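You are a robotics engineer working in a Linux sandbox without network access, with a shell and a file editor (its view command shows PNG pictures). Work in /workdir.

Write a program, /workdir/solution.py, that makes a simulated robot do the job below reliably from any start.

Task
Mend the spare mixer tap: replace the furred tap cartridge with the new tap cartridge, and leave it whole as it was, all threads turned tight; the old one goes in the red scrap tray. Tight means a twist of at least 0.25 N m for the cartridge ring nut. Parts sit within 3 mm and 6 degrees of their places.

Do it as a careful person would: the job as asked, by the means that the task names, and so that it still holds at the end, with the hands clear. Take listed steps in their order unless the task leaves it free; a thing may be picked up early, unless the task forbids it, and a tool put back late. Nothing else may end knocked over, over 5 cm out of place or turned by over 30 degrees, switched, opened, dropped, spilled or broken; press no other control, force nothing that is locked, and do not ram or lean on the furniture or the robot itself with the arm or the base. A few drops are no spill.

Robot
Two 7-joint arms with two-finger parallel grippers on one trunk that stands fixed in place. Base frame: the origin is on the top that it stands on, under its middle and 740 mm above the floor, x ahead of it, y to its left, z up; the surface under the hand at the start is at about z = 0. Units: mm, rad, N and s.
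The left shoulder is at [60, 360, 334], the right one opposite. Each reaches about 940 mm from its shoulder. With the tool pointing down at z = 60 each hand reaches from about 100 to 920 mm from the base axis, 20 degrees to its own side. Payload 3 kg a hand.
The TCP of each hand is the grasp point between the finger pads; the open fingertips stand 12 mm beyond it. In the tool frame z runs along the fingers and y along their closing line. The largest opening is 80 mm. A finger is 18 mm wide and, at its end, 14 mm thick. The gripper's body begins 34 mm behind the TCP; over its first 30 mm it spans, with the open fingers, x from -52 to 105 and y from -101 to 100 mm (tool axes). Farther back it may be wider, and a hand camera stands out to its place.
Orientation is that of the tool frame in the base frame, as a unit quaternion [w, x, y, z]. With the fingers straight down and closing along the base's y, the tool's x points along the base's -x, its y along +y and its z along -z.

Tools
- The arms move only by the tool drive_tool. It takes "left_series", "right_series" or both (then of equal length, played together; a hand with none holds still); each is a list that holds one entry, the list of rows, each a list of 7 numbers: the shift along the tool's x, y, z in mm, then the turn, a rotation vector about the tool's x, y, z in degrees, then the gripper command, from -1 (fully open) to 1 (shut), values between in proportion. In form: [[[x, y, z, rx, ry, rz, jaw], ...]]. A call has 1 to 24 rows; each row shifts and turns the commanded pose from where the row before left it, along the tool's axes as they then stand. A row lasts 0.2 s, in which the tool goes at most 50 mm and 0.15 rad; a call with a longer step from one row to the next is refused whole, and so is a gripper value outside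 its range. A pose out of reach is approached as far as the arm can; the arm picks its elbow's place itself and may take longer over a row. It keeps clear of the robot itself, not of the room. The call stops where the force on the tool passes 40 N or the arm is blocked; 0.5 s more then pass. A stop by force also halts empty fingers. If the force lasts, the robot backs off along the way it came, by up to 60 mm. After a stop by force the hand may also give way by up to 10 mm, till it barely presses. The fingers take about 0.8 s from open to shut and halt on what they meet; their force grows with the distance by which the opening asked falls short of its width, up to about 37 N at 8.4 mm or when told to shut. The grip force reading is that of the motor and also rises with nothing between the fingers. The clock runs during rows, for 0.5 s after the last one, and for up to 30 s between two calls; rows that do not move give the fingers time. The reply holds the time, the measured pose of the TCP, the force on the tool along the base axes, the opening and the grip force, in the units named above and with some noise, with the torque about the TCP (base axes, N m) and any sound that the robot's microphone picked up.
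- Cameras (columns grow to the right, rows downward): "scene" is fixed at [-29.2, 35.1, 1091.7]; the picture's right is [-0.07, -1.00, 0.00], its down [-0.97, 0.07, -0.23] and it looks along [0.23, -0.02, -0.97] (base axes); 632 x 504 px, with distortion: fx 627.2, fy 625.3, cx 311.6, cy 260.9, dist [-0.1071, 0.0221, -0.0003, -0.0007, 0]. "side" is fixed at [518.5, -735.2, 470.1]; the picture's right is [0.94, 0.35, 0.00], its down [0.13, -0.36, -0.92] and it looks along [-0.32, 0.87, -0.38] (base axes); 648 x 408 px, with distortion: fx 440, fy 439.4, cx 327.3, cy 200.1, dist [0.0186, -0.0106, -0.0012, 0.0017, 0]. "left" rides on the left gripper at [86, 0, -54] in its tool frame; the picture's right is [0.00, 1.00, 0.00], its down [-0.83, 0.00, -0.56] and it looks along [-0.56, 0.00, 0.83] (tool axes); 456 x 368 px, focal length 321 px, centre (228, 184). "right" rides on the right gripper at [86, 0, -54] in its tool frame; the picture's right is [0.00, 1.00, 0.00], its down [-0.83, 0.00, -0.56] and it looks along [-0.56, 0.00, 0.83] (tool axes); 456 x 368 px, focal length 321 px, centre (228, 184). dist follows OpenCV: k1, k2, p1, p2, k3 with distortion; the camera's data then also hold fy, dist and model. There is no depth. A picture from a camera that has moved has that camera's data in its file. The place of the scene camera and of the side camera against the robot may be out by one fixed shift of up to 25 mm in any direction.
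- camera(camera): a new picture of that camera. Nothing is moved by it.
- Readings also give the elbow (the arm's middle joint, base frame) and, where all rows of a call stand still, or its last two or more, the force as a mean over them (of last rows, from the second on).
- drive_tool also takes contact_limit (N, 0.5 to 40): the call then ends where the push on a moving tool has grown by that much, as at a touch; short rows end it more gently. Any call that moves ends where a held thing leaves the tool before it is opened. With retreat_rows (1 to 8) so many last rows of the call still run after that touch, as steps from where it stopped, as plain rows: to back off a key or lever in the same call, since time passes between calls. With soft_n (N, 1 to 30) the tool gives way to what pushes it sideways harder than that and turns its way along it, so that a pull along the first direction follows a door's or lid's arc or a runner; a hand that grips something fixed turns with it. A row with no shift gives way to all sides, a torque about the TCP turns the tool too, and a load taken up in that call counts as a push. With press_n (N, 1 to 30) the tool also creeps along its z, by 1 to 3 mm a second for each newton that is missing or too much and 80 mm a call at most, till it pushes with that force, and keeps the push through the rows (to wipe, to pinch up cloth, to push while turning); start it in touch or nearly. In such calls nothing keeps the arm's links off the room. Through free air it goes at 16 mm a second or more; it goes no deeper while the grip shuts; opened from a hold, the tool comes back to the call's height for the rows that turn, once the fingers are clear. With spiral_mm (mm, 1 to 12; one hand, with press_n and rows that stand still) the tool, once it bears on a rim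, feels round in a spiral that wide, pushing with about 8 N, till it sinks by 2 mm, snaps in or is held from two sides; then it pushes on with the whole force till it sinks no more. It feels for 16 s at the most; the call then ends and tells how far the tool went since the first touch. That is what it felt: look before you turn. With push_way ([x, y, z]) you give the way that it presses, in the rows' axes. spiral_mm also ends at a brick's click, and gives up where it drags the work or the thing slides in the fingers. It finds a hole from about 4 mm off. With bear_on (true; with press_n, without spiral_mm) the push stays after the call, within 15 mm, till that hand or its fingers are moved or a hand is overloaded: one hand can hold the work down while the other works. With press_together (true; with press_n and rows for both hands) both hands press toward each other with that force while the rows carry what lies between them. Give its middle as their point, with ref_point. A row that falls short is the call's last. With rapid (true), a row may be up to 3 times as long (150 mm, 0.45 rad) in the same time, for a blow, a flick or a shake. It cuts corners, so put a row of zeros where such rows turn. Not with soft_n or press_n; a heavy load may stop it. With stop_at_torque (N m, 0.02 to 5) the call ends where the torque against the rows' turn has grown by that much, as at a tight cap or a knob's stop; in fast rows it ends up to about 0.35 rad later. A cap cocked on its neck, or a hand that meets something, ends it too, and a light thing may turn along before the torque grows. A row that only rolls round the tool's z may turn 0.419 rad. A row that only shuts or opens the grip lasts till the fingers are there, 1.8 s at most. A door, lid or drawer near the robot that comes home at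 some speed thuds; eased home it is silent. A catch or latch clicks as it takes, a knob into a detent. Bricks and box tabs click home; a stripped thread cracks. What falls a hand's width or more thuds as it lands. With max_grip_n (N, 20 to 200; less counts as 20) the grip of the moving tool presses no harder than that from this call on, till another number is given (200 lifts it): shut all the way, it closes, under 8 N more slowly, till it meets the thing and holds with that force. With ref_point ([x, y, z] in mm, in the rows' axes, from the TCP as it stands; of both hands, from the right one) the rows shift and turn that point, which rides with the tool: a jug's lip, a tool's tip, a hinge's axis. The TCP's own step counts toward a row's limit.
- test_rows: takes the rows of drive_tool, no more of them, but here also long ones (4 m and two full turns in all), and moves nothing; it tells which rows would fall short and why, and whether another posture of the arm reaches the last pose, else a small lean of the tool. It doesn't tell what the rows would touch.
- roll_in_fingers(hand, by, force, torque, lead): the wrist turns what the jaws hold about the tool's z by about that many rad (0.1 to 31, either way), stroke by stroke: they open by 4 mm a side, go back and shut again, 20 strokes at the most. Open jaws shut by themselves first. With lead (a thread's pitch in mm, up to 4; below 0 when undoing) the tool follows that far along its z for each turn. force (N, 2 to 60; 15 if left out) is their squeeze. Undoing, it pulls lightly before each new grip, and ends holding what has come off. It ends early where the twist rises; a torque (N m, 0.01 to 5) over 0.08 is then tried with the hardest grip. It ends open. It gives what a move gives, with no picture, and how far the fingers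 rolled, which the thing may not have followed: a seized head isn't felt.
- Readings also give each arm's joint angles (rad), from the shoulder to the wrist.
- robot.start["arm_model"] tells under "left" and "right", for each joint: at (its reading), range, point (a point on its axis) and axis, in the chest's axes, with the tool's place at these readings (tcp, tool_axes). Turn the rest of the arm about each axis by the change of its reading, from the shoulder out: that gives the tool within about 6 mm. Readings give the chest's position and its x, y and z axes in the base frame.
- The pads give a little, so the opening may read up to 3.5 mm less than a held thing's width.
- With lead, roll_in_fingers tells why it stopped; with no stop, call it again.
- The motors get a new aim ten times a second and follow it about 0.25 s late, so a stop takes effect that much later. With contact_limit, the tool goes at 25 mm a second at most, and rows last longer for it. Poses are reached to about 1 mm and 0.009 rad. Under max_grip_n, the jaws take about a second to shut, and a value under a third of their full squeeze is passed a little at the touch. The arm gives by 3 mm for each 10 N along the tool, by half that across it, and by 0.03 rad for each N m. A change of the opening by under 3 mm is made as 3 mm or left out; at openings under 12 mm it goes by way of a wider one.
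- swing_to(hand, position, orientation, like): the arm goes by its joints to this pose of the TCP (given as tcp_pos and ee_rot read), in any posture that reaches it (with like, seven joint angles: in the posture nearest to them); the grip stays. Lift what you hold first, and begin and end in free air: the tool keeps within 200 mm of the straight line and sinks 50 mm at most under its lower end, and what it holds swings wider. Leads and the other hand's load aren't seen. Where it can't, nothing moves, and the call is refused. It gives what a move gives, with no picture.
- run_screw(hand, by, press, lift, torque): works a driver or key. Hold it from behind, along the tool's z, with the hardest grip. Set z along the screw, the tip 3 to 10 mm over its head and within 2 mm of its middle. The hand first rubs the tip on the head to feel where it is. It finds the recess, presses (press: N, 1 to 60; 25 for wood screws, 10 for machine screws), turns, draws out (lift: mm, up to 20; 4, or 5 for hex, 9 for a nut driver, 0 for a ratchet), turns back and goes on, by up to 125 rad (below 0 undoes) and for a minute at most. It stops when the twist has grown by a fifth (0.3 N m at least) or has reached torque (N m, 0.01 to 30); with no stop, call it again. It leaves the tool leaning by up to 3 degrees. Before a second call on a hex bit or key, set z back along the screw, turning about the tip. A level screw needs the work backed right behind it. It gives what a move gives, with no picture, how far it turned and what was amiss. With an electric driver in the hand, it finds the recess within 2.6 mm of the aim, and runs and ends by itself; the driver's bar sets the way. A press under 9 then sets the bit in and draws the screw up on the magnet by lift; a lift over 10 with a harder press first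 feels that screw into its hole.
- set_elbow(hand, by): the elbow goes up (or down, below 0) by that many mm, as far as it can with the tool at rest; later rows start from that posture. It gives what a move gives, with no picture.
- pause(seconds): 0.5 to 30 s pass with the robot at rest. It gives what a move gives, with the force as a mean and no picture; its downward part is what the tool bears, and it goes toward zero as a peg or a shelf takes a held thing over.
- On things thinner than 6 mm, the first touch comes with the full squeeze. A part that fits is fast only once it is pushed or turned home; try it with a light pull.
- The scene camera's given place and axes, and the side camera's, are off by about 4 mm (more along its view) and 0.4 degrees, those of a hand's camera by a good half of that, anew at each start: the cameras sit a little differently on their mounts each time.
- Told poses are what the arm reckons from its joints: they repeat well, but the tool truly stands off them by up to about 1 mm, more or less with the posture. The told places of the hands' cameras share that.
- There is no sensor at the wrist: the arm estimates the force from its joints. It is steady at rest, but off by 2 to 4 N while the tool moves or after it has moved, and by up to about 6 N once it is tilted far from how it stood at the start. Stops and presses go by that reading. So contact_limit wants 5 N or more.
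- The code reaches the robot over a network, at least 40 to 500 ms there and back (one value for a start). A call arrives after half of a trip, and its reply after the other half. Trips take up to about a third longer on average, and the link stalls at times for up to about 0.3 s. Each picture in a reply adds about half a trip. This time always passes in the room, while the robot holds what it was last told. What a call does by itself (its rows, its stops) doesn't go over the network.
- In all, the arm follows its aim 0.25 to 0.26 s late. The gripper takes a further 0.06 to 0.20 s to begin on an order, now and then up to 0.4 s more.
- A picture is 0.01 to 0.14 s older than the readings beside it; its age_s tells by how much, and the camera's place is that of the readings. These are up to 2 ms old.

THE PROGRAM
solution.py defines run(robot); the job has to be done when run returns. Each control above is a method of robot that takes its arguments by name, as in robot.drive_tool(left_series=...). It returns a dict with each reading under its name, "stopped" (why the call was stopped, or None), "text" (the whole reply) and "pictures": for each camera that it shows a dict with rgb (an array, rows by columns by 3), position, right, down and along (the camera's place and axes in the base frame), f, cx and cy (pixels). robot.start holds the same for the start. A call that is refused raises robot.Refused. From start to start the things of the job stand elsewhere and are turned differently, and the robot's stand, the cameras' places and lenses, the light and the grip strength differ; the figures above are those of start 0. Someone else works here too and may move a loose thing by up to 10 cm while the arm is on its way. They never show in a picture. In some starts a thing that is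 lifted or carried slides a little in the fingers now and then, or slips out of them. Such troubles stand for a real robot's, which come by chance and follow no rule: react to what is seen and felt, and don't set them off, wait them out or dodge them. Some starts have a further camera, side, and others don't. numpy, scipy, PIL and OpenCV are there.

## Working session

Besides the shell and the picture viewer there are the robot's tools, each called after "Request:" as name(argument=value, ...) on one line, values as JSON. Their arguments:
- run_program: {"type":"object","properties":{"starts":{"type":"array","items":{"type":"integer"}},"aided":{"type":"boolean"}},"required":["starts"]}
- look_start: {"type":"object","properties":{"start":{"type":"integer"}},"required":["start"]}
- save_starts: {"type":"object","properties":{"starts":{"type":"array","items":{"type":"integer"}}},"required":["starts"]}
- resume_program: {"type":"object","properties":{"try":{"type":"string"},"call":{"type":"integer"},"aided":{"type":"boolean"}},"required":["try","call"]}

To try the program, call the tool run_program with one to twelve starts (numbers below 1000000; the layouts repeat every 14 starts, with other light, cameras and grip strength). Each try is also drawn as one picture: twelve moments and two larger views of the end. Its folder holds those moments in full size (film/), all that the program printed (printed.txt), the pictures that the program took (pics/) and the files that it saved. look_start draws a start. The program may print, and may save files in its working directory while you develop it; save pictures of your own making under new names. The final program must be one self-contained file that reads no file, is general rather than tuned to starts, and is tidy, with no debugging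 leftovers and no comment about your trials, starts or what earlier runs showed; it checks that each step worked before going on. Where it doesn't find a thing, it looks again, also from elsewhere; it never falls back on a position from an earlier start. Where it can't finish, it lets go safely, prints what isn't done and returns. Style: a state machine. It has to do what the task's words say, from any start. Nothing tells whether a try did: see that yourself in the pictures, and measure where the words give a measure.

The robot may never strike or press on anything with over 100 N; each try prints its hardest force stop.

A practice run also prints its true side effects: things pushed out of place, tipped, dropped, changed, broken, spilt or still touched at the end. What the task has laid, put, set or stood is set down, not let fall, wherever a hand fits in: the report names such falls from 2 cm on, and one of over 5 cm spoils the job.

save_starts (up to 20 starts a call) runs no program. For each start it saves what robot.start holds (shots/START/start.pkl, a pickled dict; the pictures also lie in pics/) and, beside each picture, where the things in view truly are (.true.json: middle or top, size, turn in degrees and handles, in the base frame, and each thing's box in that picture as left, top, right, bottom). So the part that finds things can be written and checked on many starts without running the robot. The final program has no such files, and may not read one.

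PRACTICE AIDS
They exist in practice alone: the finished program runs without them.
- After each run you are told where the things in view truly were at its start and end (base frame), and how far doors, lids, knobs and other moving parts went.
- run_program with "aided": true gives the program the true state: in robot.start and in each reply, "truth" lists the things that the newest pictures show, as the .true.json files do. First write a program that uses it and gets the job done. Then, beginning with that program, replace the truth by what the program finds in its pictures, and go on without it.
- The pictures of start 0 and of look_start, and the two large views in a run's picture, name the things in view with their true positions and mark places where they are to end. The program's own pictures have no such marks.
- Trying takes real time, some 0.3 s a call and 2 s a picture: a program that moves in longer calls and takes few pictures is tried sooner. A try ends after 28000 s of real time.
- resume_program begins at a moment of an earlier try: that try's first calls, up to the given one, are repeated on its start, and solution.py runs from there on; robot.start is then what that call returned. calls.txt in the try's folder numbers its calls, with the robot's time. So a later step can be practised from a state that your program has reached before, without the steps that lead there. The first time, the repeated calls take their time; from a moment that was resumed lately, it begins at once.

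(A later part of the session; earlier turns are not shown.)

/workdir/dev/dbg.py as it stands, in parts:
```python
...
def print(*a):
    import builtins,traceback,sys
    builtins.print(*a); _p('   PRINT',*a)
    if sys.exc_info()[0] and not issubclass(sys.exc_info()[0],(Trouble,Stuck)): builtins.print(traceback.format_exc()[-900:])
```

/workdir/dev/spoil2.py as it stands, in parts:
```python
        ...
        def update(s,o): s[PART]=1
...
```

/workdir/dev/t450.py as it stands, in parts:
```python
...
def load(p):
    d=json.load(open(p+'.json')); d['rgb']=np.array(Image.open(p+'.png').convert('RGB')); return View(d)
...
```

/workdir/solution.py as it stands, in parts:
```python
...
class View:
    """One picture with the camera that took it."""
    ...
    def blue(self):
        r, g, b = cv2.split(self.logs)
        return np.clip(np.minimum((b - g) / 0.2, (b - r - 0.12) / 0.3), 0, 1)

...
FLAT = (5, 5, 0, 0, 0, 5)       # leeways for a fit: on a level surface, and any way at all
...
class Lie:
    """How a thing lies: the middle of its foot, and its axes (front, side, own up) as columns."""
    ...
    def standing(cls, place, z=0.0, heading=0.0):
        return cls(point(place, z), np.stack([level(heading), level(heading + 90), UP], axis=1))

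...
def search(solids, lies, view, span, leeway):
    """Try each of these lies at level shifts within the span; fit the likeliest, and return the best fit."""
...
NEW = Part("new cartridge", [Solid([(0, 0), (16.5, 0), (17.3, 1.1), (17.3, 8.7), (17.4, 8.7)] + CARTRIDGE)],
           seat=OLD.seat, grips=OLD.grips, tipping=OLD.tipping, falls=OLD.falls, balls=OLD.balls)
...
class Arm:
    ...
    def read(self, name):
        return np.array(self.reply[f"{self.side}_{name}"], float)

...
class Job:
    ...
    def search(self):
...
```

Request:
run_program(starts=[512,513,514,515,516,517,518,519,520,521,522,523])

```text
start 512: the program ran to its end; ended at 582 s after 356 calls; force stops 0; side effects: none; picture: runs/150_start512/film.png
truly, at the start (base frame, mm): new tap cartridge middle [138.0, 120.0, 34.0], turned 155.0 degrees; cartridge ring nut middle [260.0, 240.0, 96.0], turned 180.0 degrees; mixer lever middle [260.0, 274.0, 129.0], turned 180.0 degrees; scrap dish top [255.0, -260.0, 4.0], turned -90.0 degrees; hobby tool box lid middle [684.0, 590.0, 167.0], turned to -0.0 degrees (shut 0.0, open 105.0); leaflet middle [560.0, 53.0, 133.0], turned -83.0 degrees; hobby tool box middle [685.0, 590.0, 62.0], turned -90.0 degrees
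truly, at the end (base frame, mm): new tap cartridge middle [260.0, 241.0, 95.0], turned 154.0 degrees; cartridge ring nut middle [260.0, 240.0, 96.0], turned -64.0 degrees; mixer lever middle [261.0, 274.0, 129.0], turned 179.0 degrees; furred tap cartridge middle [248.0, -260.0, 38.0], turned 130.0 degrees; scrap dish top [255.0, -260.0, 4.0], turned -90.0 degrees; fourth socket switch middle [808.0, -335.0, 287.0], turned to 7.0 degrees (shut -7.0, open 7.0)
truly, parts that move: hobby tool box lid turns from 0 (shut) to 105 (open) degrees: -0 at the start, -0 to -0 on the way, -0 at the end; third socket switch turns from -7 (shut) to 7 (open) degrees: -7 at the start, -7 to -7 on the way, -7 at the end; fourth socket switch turns from -7 (shut) to 7 (open) degrees: 7 at the start, 7 to 7 on the way, 7 at the end
The tap has its new cartridge, and the old one is in the scrap tray.

start 513: the program ran to its end; ended at 645 s after 363 calls; force stops 0; side effects: none; picture: runs/150_start513/film.png
truly, at the start (base frame, mm): new tap cartridge middle [385.0, 228.0, 34.0], turned -133.0 degrees; cartridge ring nut middle [260.0, 140.0, 96.0], turned -180.0 degrees; mixer lever middle [260.0, 174.0, 129.0], turned -180.0 degrees; scrap dish top [185.0, -42.0, 4.0], turned -96.0 degrees; hobby tool box lid middle [684.0, 490.0, 167.0], turned to -0.0 degrees (shut 0.0, open 105.0); leaflet middle [619.0, 42.0, 133.0], turned -107.0 degrees; hobby tool box middle [685.0, 490.0, 62.0], turned -90.0 degrees
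truly, at the end (base frame, mm): new tap cartridge middle [260.0, 140.0, 95.0], turned -89.0 degrees; cartridge ring nut middle [260.0, 140.0, 96.0], turned -50.0 degrees; mixer lever middle [260.0, 174.0, 129.0], turned -180.0 degrees; furred tap cartridge middle [188.0, -39.0, 38.0], turned 142.0 degrees; scrap dish top [185.0, -42.0, 4.0], turned -96.0 degrees; fourth socket switch middle [809.0, -435.0, 287.0], turned to 7.0 degrees (shut -7.0, open 7.0); third socket switch middle [809.0, -405.0, 287.0], turned to -7.0 degrees (shut -7.0, open 7.0)
truly, parts that move: hobby tool box lid turns from 0 (shut) to 105 (open) degrees: -0 at the start, -0 to -0 on the way, -0 at the end; fourth socket switch turns from -7 (shut) to 7 (open) degrees: 7 at the start, 7 to 7 on the way, 7 at the end; third socket switch turns from -7 (shut) to 7 (open) degrees: -7 at the start, -7 to -7 on the way, -7 at the end
Looking for the new cartridge.
The tap has its new cartridge, and the old one is in the scrap tray.

start 514: the program ran to its end; ended at 600 s after 349 calls; force stops 0; side effects: none; picture: runs/150_start514/film.png
truly, at the start (base frame, mm): new tap cartridge middle [190.0, 71.0, 34.0], turned 102.0 degrees; cartridge ring nut middle [260.0, 240.0, 96.0], turned 180.0 degrees; mixer lever middle [260.0, 274.0, 129.0], turned 180.0 degrees; scrap dish top [255.0, -260.0, 4.0], turned -90.0 degrees; leaflet middle [551.0, 40.0, 133.0], turned -93.0 degrees; hobby tool box lid middle [684.0, 590.0, 167.0], turned to -0.0 degrees (shut 0.0, open 105.0); hobby tool box middle [685.0, 590.0, 62.0], turned -90.0 degrees
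truly, at the end (base frame, mm): new tap cartridge middle [260.0, 240.0, 95.0], turned 104.0 degrees; cartridge ring nut middle [260.0, 240.0, 96.0], turned -58.0 degrees; mixer lever middle [261.0, 274.0, 129.0], turned 179.0 degrees; furred tap cartridge middle [242.0, -265.0, 38.0], turned 144.0 degrees; scrap dish top [255.0, -260.0, 4.0], turned -90.0 degrees; fourth socket switch middle [808.0, -335.0, 287.0], turned to 7.0 degrees (shut -7.0, open 7.0)
truly, parts that move: hobby tool box lid turns from 0 (shut) to 105 (open) degrees: -0 at the start, -0 to -0 on the way, -0 at the end; third socket switch turns from -7 (shut) to 7 (open) degrees: -7 at the start, -7 to -7 on the way, -7 at the end; fourth socket switch turns from -7 (shut) to 7 (open) degrees: 7 at the start, 7 to 7 on the way, 7 at the end
The tap has its new cartridge, and the old one is in the scrap tray.

start 515: the program ran to its end; ended at 566 s after 372 calls; force stops 0; side effects: none; picture: runs/150_start515/film.png
truly, at the start (base frame, mm): new tap cartridge middle [280.0, 215.0, 34.0], turned -126.0 degrees; cartridge ring nut middle [354.0, 339.0, 96.0], turned 135.0 degrees; mixer lever middle [377.0, 363.0, 129.0], turned 135.0 degrees; scrap dish top [158.0, 157.0, 4.0], turned -112.0 degrees; leaflet middle [417.0, 32.0, 133.0], turned -151.0 degrees
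truly, at the end (base frame, mm): new tap cartridge middle [353.0, 340.0, 95.0], turned -84.0 degrees; cartridge ring nut middle [354.0, 339.0, 96.0], turned 23.0 degrees; mixer lever middle [377.0, 364.0, 129.0], turned 136.0 degrees; furred tap cartridge middle [157.0, 170.0, 38.0], turned 62.0 degrees; scrap dish top [158.0, 157.0, 4.0], turned -112.0 degrees; third socket switch middle [356.0, -434.0, 287.0], turned to -7.0 degrees (shut -7.0, open 7.0); leaflet middle [417.0, 32.0, 133.0], turned -151.0 degrees; fourth socket switch middle [335.0, -455.0, 287.0], turned to 7.0 degrees (shut -7.0, open 7.0)
truly, parts that move: third socket switch turns from -7 (shut) to 7 (open) degrees: -7 at the start, -7 to -7 on the way, -7 at the end; fourth socket switch turns from -7 (shut) to 7 (open) degrees: 7 at the start, 7 to 7 on the way, 7 at the end; hobby tool box lid turns from 0 (shut) to 105 (open) degrees: -0 at the start, -0 to -0 on the way, -0 at the end
mount: the part has slipped
Looking for the ring nut.
The tap has its new cartridge, and the old one is in the scrap tray.

start 516: the program ran to its end; ended at 664 s after 423 calls; force stops 0; side effects: none; picture: runs/150_start516/film.png
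truly, at the start (base frame, mm): new tap cartridge middle [206.0, 60.0, 34.0], turned -70.0 degrees; cartridge ring nut middle [210.0, 290.0, 96.0], turned 180.0 degrees; mixer lever middle [210.0, 324.0, 129.0], turned 180.0 degrees; scrap dish top [205.0, -210.0, 4.0], turned -90.0 degrees; leaflet middle [552.0, 187.0, 133.0], turned -91.0 degrees; hobby tool box lid middle [634.0, 640.0, 167.0], turned to -0.0 degrees (shut 0.0, open 105.0); third socket switch middle [758.0, -255.0, 287.0], turned to -7.0 degrees (shut -7.0, open 7.0); fourth socket switch middle [758.0, -285.0, 287.0], turned to 7.0 degrees (shut -7.0, open 7.0)
truly, at the end (base frame, mm): new tap cartridge middle [210.0, 290.0, 95.0], turned -23.0 degrees; cartridge ring nut middle [210.0, 290.0, 97.0], turned -129.0 degrees; mixer lever middle [210.0, 324.0, 129.0], turned -180.0 degrees; furred tap cartridge middle [193.0, -221.0, 38.0], turned 113.0 degrees; scrap dish top [205.0, -210.0, 4.0], turned -90.0 degrees; fourth socket switch middle [758.0, -285.0, 287.0], turned to 7.0 degrees (shut -7.0, open 7.0); third socket switch middle [758.0, -255.0, 287.0], turned to -7.0 degrees (shut -7.0, open 7.0)
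truly, parts that move: hobby tool box lid turns from 0 (shut) to 105 (open) degrees: -0 at the start, -0 to -0 on the way, -0 at the end; third socket switch turns from -7 (shut) to 7 (open) degrees: -7 at the start, -7 to -7 on the way, -7 at the end; fourth socket switch turns from -7 (shut) to 7 (open) degrees: 7 at the start, 7 to 7 on the way, 7 at the end
The tap has its new cartridge, and the old one is in the scrap tray.

start 517: the program ran to its end; ended at 716 s after 401 calls; force stops 0; side effects: none; picture: runs/150_start517/film.png
truly, at the start (base frame, mm): new tap cartridge middle [131.0, 57.0, 34.0], turned -92.0 degrees; cartridge ring nut middle [210.0, 240.0, 96.0], turned 180.0 degrees; mixer lever middle [210.0, 274.0, 129.0], turned 180.0 degrees; scrap dish top [205.0, -260.0, 4.0], turned -90.0 degrees; leaflet middle [552.0, 52.0, 133.0], turned -94.0 degrees; hobby tool box lid middle [634.0, 590.0, 167.0], turned to -0.0 degrees (shut 0.0, open 105.0); third socket switch middle [758.0, -305.0, 287.0], turned to -7.0 degrees (shut -7.0, open 7.0); fourth socket switch middle [758.0, -335.0, 287.0], turned to 7.0 degrees (shut -7.0, open 7.0); hobby tool box middle [635.0, 590.0, 62.0], turned -90.0 degrees
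truly, at the end (base frame, mm): new tap cartridge middle [211.0, 240.0, 95.0], turned 163.0 degrees; cartridge ring nut middle [210.0, 240.0, 97.0], turned 106.0 degrees; mixer lever middle [210.0, 274.0, 130.0], turned -179.0 degrees; furred tap cartridge middle [188.0, -263.0, 38.0], turned -157.0 degrees; scrap dish top [205.0, -260.0, 4.0], turned -90.0 degrees; fourth socket switch middle [758.0, -335.0, 287.0], turned to 7.0 degrees (shut -7.0, open 7.0); third socket switch middle [758.0, -305.0, 287.0], turned to -7.0 degrees (shut -7.0, open 7.0)
truly, parts that move: hobby tool box lid turns from 0 (shut) to 105 (open) degrees: -0 at the start, -0 to -0 on the way, -0 at the end; third socket switch turns from -7 (shut) to 7 (open) degrees: -7 at the start, -7 to -7 on the way, -7 at the end; fourth socket switch turns from -7 (shut) to 7 (open) degrees: 7 at the start, 7 to 7 on the way, 7 at the end
Looking for the ring nut.
The tap has its new cartridge, and the old one is in the scrap tray.

start 518: the program ran to its end; ended at 705 s after 351 calls; force stops 0; side effects: none; picture: runs/150_start518/film.png
truly, at the start (base frame, mm): new tap cartridge middle [171.0, -5.0, 34.0], turned -99.0 degrees; cartridge ring nut middle [260.0, 240.0, 96.0], turned 180.0 degrees; mixer lever middle [260.0, 274.0, 129.0], turned 180.0 degrees; scrap dish top [255.0, -260.0, 4.0], turned -90.0 degrees; leaflet middle [572.0, 45.0, 133.0], turned -94.0 degrees; hobby tool box lid middle [684.0, 590.0, 167.0], turned to -0.0 degrees (shut 0.0, open 105.0)
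truly, at the end (base frame, mm): new tap cartridge middle [260.0, 240.0, 95.0], turned 174.0 degrees; cartridge ring nut middle [260.0, 240.0, 96.0], turned -60.0 degrees; mixer lever middle [260.0, 274.0, 129.0], turned 180.0 degrees; furred tap cartridge middle [236.0, -268.0, 38.0], turned 141.0 degrees; scrap dish top [255.0, -260.0, 4.0], turned -90.0 degrees; fourth socket switch middle [808.0, -335.0, 287.0], turned to 7.0 degrees (shut -7.0, open 7.0); third socket switch middle [808.0, -305.0, 287.0], turned to -7.0 degrees (shut -7.0, open 7.0)
truly, parts that move: hobby tool box lid turns from 0 (shut) to 105 (open) degrees: -0 at the start, -0 to -0 on the way, -0 at the end; fourth socket switch turns from -7 (shut) to 7 (open) degrees: 7 at the start, 7 to 7 on the way, 7 at the end; third socket switch turns from -7 (shut) to 7 (open) degrees: -7 at the start, -7 to -7 on the way, -7 at the end
The tap has its new cartridge, and the old one is in the scrap tray.

start 519: the program ran to its end; ended at 689 s after 466 calls; force stops 0; side effects: none; picture: runs/150_start519/film.png
truly, at the start (base frame, mm): new tap cartridge middle [250.0, 476.0, 34.0], turned -90.0 degrees; cartridge ring nut middle [354.0, 339.0, 96.0], turned 135.0 degrees; mixer lever middle [377.0, 363.0, 129.0], turned 135.0 degrees; scrap dish top [162.0, 190.0, 4.0], turned 37.0 degrees; leaflet middle [380.0, 26.0, 133.0], turned -134.0 degrees; hobby tool box lid middle [901.0, 287.0, 167.0], turned to -0.0 degrees (shut 0.0, open 105.0)
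truly, at the end (base frame, mm): new tap cartridge middle [353.0, 339.0, 95.0], turned -81.0 degrees; cartridge ring nut middle [354.0, 339.0, 96.0], turned 39.0 degrees; mixer lever middle [377.0, 364.0, 130.0], turned 136.0 degrees; furred tap cartridge middle [167.0, 210.0, 38.0], turned 44.0 degrees; scrap dish top [162.0, 190.0, 4.0], turned 37.0 degrees; fourth socket switch middle [335.0, -455.0, 287.0], turned to 7.0 degrees (shut -7.0, open 7.0); leaflet middle [380.0, 26.0, 133.0], turned -134.0 degrees
truly, parts that move: hobby tool box lid turns from 0 (shut) to 105 (open) degrees: -0 at the start, -0 to -0 on the way, -0 at the end; fourth socket switch turns from -7 (shut) to 7 (open) degrees: 7 at the start, 7 to 7 on the way, 7 at the end
mount: the part has slipped
Looking for the ring nut.
fetch: the part has slipped
Looking for the ring nut.
The tap has its new cartridge, and the old one is in the scrap tray.

start 520: the program ran to its end; ended at 780 s after 418 calls; force stops 0; side effects: none; picture: runs/150_start520/film.png
truly, at the start (base frame, mm): new tap cartridge middle [336.0, 303.0, 34.0], turned -82.0 degrees; cartridge ring nut middle [210.0, 290.0, 96.0], turned 180.0 degrees; mixer lever middle [210.0, 324.0, 129.0], turned 180.0 degrees; scrap dish top [205.0, -210.0, 4.0], turned -90.0 degrees; leaflet middle [547.0, 103.0, 133.0], turned -82.0 degrees; hobby tool box lid middle [634.0, 640.0, 167.0], turned to -0.0 degrees (shut 0.0, open 105.0); third socket switch middle [758.0, -255.0, 287.0], turned to -7.0 degrees (shut -7.0, open 7.0); fourth socket switch middle [758.0, -285.0, 287.0], turned to 7.0 degrees (shut -7.0, open 7.0)
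truly, at the end (base frame, mm): new tap cartridge middle [210.0, 290.0, 95.0], turned -173.0 degrees; cartridge ring nut middle [210.0, 290.0, 97.0], turned -152.0 degrees; mixer lever middle [210.0, 324.0, 129.0], turned -180.0 degrees; furred tap cartridge middle [192.0, -218.0, 38.0], turned 119.0 degrees; scrap dish top [205.0, -210.0, 4.0], turned -90.0 degrees; fourth socket switch middle [758.0, -285.0, 287.0], turned to 7.0 degrees (shut -7.0, open 7.0); third socket switch middle [758.0, -255.0, 287.0], turned to -7.0 degrees (shut -7.0, open 7.0)
truly, parts that move: hobby tool box lid turns from 0 (shut) to 105 (open) degrees: -0 at the start, -0 to -0 on the way, -0 at the end; third socket switch turns from -7 (shut) to 7 (open) degrees: -7 at the start, -7 to -7 on the way, -7 at the end; fourth socket switch turns from -7 (shut) to 7 (open) degrees: 7 at the start, 7 to 7 on the way, 7 at the end
The tap has its new cartridge, and the old one is in the scrap tray.

start 521: the program ran to its end; ended at 660 s after 436 calls; force stops 0; side effects: none; picture: runs/150_start521/film.png
truly, at the start (base frame, mm): new tap cartridge middle [148.0, 132.0, 34.0], turned -26.0 degrees; cartridge ring nut middle [210.0, 290.0, 96.0], turned 180.0 degrees; mixer lever middle [210.0, 324.0, 129.0], turned 180.0 degrees; scrap dish top [205.0, -210.0, 4.0], turned -90.0 degrees; leaflet middle [515.0, 194.0, 133.0], turned -78.0 degrees; hobby tool box lid middle [634.0, 640.0, 167.0], turned to -0.0 degrees (shut 0.0, open 105.0)
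truly, at the end (base frame, mm): new tap cartridge middle [209.0, 290.0, 95.0], turned 21.0 degrees; cartridge ring nut middle [210.0, 290.0, 96.0], turned -134.0 degrees; mixer lever middle [209.0, 324.0, 129.0], turned -178.0 degrees; furred tap cartridge middle [200.0, -225.0, 38.0], turned 112.0 degrees; scrap dish top [205.0, -210.0, 4.0], turned -90.0 degrees; fourth socket switch middle [758.0, -285.0, 287.0], turned to 7.0 degrees (shut -7.0, open 7.0); third socket switch middle [758.0, -255.0, 287.0], turned to -7.0 degrees (shut -7.0, open 7.0)
truly, parts that move: hobby tool box lid turns from 0 (shut) to 105 (open) degrees: -0 at the start, -0 to -0 on the way, -0 at the end; fourth socket switch turns from -7 (shut) to 7 (open) degrees: 7 at the start, 7 to 7 on the way, 7 at the end; third socket switch turns from -7 (shut) to 7 (open) degrees: -7 at the start, -7 to -7 on the way, -7 at the end
The tap has its new cartridge, and the old one is in the scrap tray.

start 522: the program ran to its end; ended at 726 s after 416 calls; force stops 0; side effects: none; picture: runs/150_start522/film.png
truly, at the start (base frame, mm): new tap cartridge middle [216.0, 175.0, 34.0], turned -125.0 degrees; cartridge ring nut middle [210.0, 290.0, 96.0], turned 180.0 degrees; mixer lever middle [210.0, 324.0, 129.0], turned 180.0 degrees; scrap dish top [205.0, -210.0, 4.0], turned -90.0 degrees; leaflet middle [576.0, 159.0, 133.0], turned -79.0 degrees; hobby tool box lid middle [634.0, 640.0, 167.0], turned to -0.0 degrees (shut 0.0, open 105.0)
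truly, at the end (base frame, mm): new tap cartridge middle [210.0, 290.0, 95.0], turned -79.0 degrees; cartridge ring nut middle [210.0, 290.0, 96.0], turned -129.0 degrees; mixer lever middle [210.0, 324.0, 129.0], turned -180.0 degrees; furred tap cartridge middle [196.0, -220.0, 38.0], turned 111.0 degrees; scrap dish top [205.0, -210.0, 4.0], turned -90.0 degrees; fourth socket switch middle [758.0, -285.0, 287.0], turned to 7.0 degrees (shut -7.0, open 7.0); third socket switch middle [758.0, -255.0, 287.0], turned to -7.0 degrees (shut -7.0, open 7.0)
truly, parts that move: hobby tool box lid turns from 0 (shut) to 105 (open) degrees: -0 at the start, -0 to -0 on the way, -0 at the end; third socket switch turns from -7 (shut) to 7 (open) degrees: -7 at the start, -7 to -7 on the way, -7 at the end; fourth socket switch turns from -7 (shut) to 7 (open) degrees: 7 at the start, 7 to 7 on the way, 7 at the end
The tap has its new cartridge, and the old one is in the scrap tray.

start 523: the program ran to its end; ended at 644 s after 372 calls; force stops 0; side effects: none; picture: runs/150_start523/film.png
truly, at the start (base frame, mm): new tap cartridge middle [128.0, 31.0, 34.0], turned 96.0 degrees; cartridge ring nut middle [260.0, 240.0, 96.0], turned 180.0 degrees; mixer lever middle [260.0, 274.0, 129.0], turned 180.0 degrees; furred tap cartridge middle [260.0, 240.0, 95.0], turned 180.0 degrees; scrap dish top [255.0, -260.0, 4.0], turned -90.0 degrees; leaflet middle [632.0, 127.0, 133.0], turned -105.0 degrees; hobby tool box lid middle [684.0, 590.0, 167.0], turned to -0.0 degrees (shut 0.0, open 105.0)
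truly, at the end (base frame, mm): new tap cartridge middle [260.0, 240.0, 95.0], turned -81.0 degrees; cartridge ring nut middle [260.0, 240.0, 96.0], turned -56.0 degrees; mixer lever middle [261.0, 274.0, 129.0], turned 178.0 degrees; furred tap cartridge middle [244.0, -264.0, 38.0], turned 106.0 degrees; scrap dish top [255.0, -260.0, 4.0], turned -90.0 degrees; fourth socket switch middle [808.0, -335.0, 287.0], turned to 7.0 degrees (shut -7.0, open 7.0); third socket switch middle [808.0, -305.0, 287.0], turned to -7.0 degrees (shut -7.0, open 7.0)
truly, parts that move: hobby tool box lid turns from 0 (shut) to 105 (open) degrees: -0 at the start, -0 to -0 on the way, -0 at the end; fourth socket switch turns from -7 (shut) to 7 (open) degrees: 7 at the start, 7 to 7 on the way, 7 at the end; third socket switch turns from -7 (shut) to 7 (open) degrees: -7 at the start, -7 to -7 on the way, -7 at the end
Looking for the new cartridge.
fetch: the fingers closed to 0 mm, not on the new cartridge
The tap has its new cartridge, and the old one is in the scrap tray.
```

```bash
cd /workdir && md5sum solution.py dev/final_149.py runs/150_start523/solution.py && grep -nE "^import|^from" solution.py && grep -ciE "pickle|open\(|truth|dbg|trial|start [0-9]" solution.py; grep -c slipped runs/149_*/printed.txt runs/150_*/printed.txt | grep -v ":0"; python3 - <<'E'
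import cv2,json,numpy as np,glob
G={'__name__':'sol'}; exec(open('solution.py').read(),G); globals().update({k:v for k,v in G.items() if not k.startswith('__')})
np.set_printoptions(precision=1,suppress=True)
for f in sorted(glob.glob('runs/150_start523/pics/*right.png'),key=lambda f:int(f.split('/')[-1].split('_')[0])):
    j=json.load(open(f[:-4]+'.json')); j['rgb']=cv2.imread(f)[...,::-1].copy(); v=View(j)
    if v.blue.sum()<400 or not -200<j['position'][1]<130 or j['position'][2]>230: continue
    r=search(NEW.solids,[Lie.standing((128,31))],v,40,FLAT); print(f.split('/')[-1],r.lie.foot,round(r.share,2))
E
```

```text
6b56fdd5ca46edb8b9278e7e76322145  solution.py
6b56fdd5ca46edb8b9278e7e76322145  dev/final_149.py
6b56fdd5ca46edb8b9278e7e76322145  runs/150_start523/solution.py
7:import re
8:from contextlib import suppress
9:from copy import copy
10:from enum import Enum, auto
11:from functools import cache, cached_property
12:from itertools import count, product
13:from typing import NamedTuple
15:import cv2
16:import numpy as np
17:from scipy import ndimage, optimize
18:from scipy.spatial.transform import Rotation
0
runs/149_start501/printed.txt:3
runs/150_start515/printed.txt:1
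runs/150_start519/printed.txt:2
210_right.png [125.7  32.3   0. ] 0.49
213_right.png [125.4  32.5   0. ] 0.45
224_right.png [141.3  47.5   0. ] 0.47
228_right.png [141.4  49.2   0. ] 0.58
233_right.png [143.5  47.5   0. ] 0.55
236_right.png [143.5  47.2   0. ] 0.56
240_right.png [98.2 33.4  0. ] 0.18
```

View /workdir/runs/150_start523/film.png

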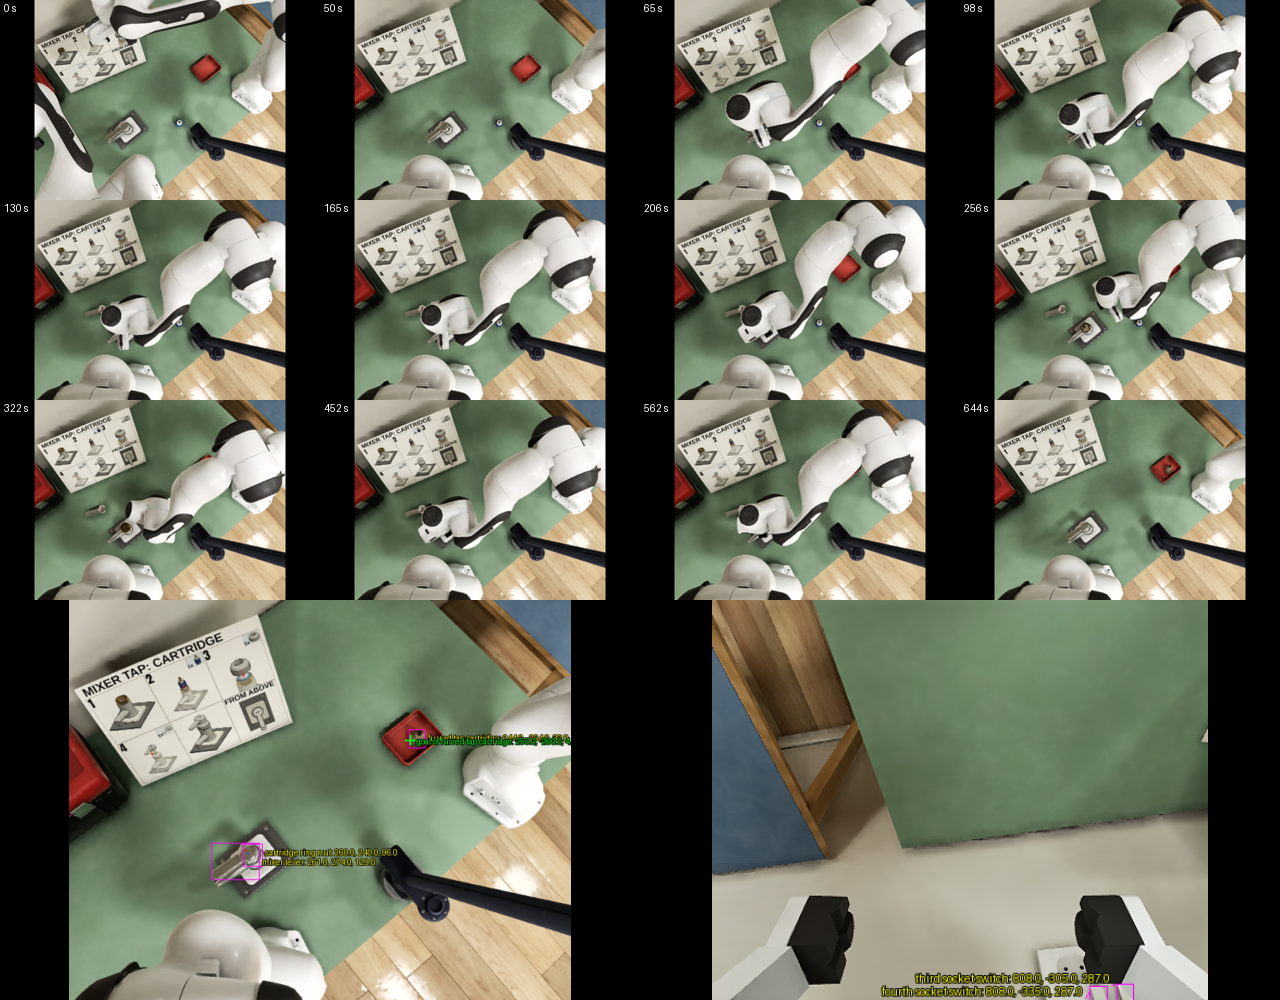

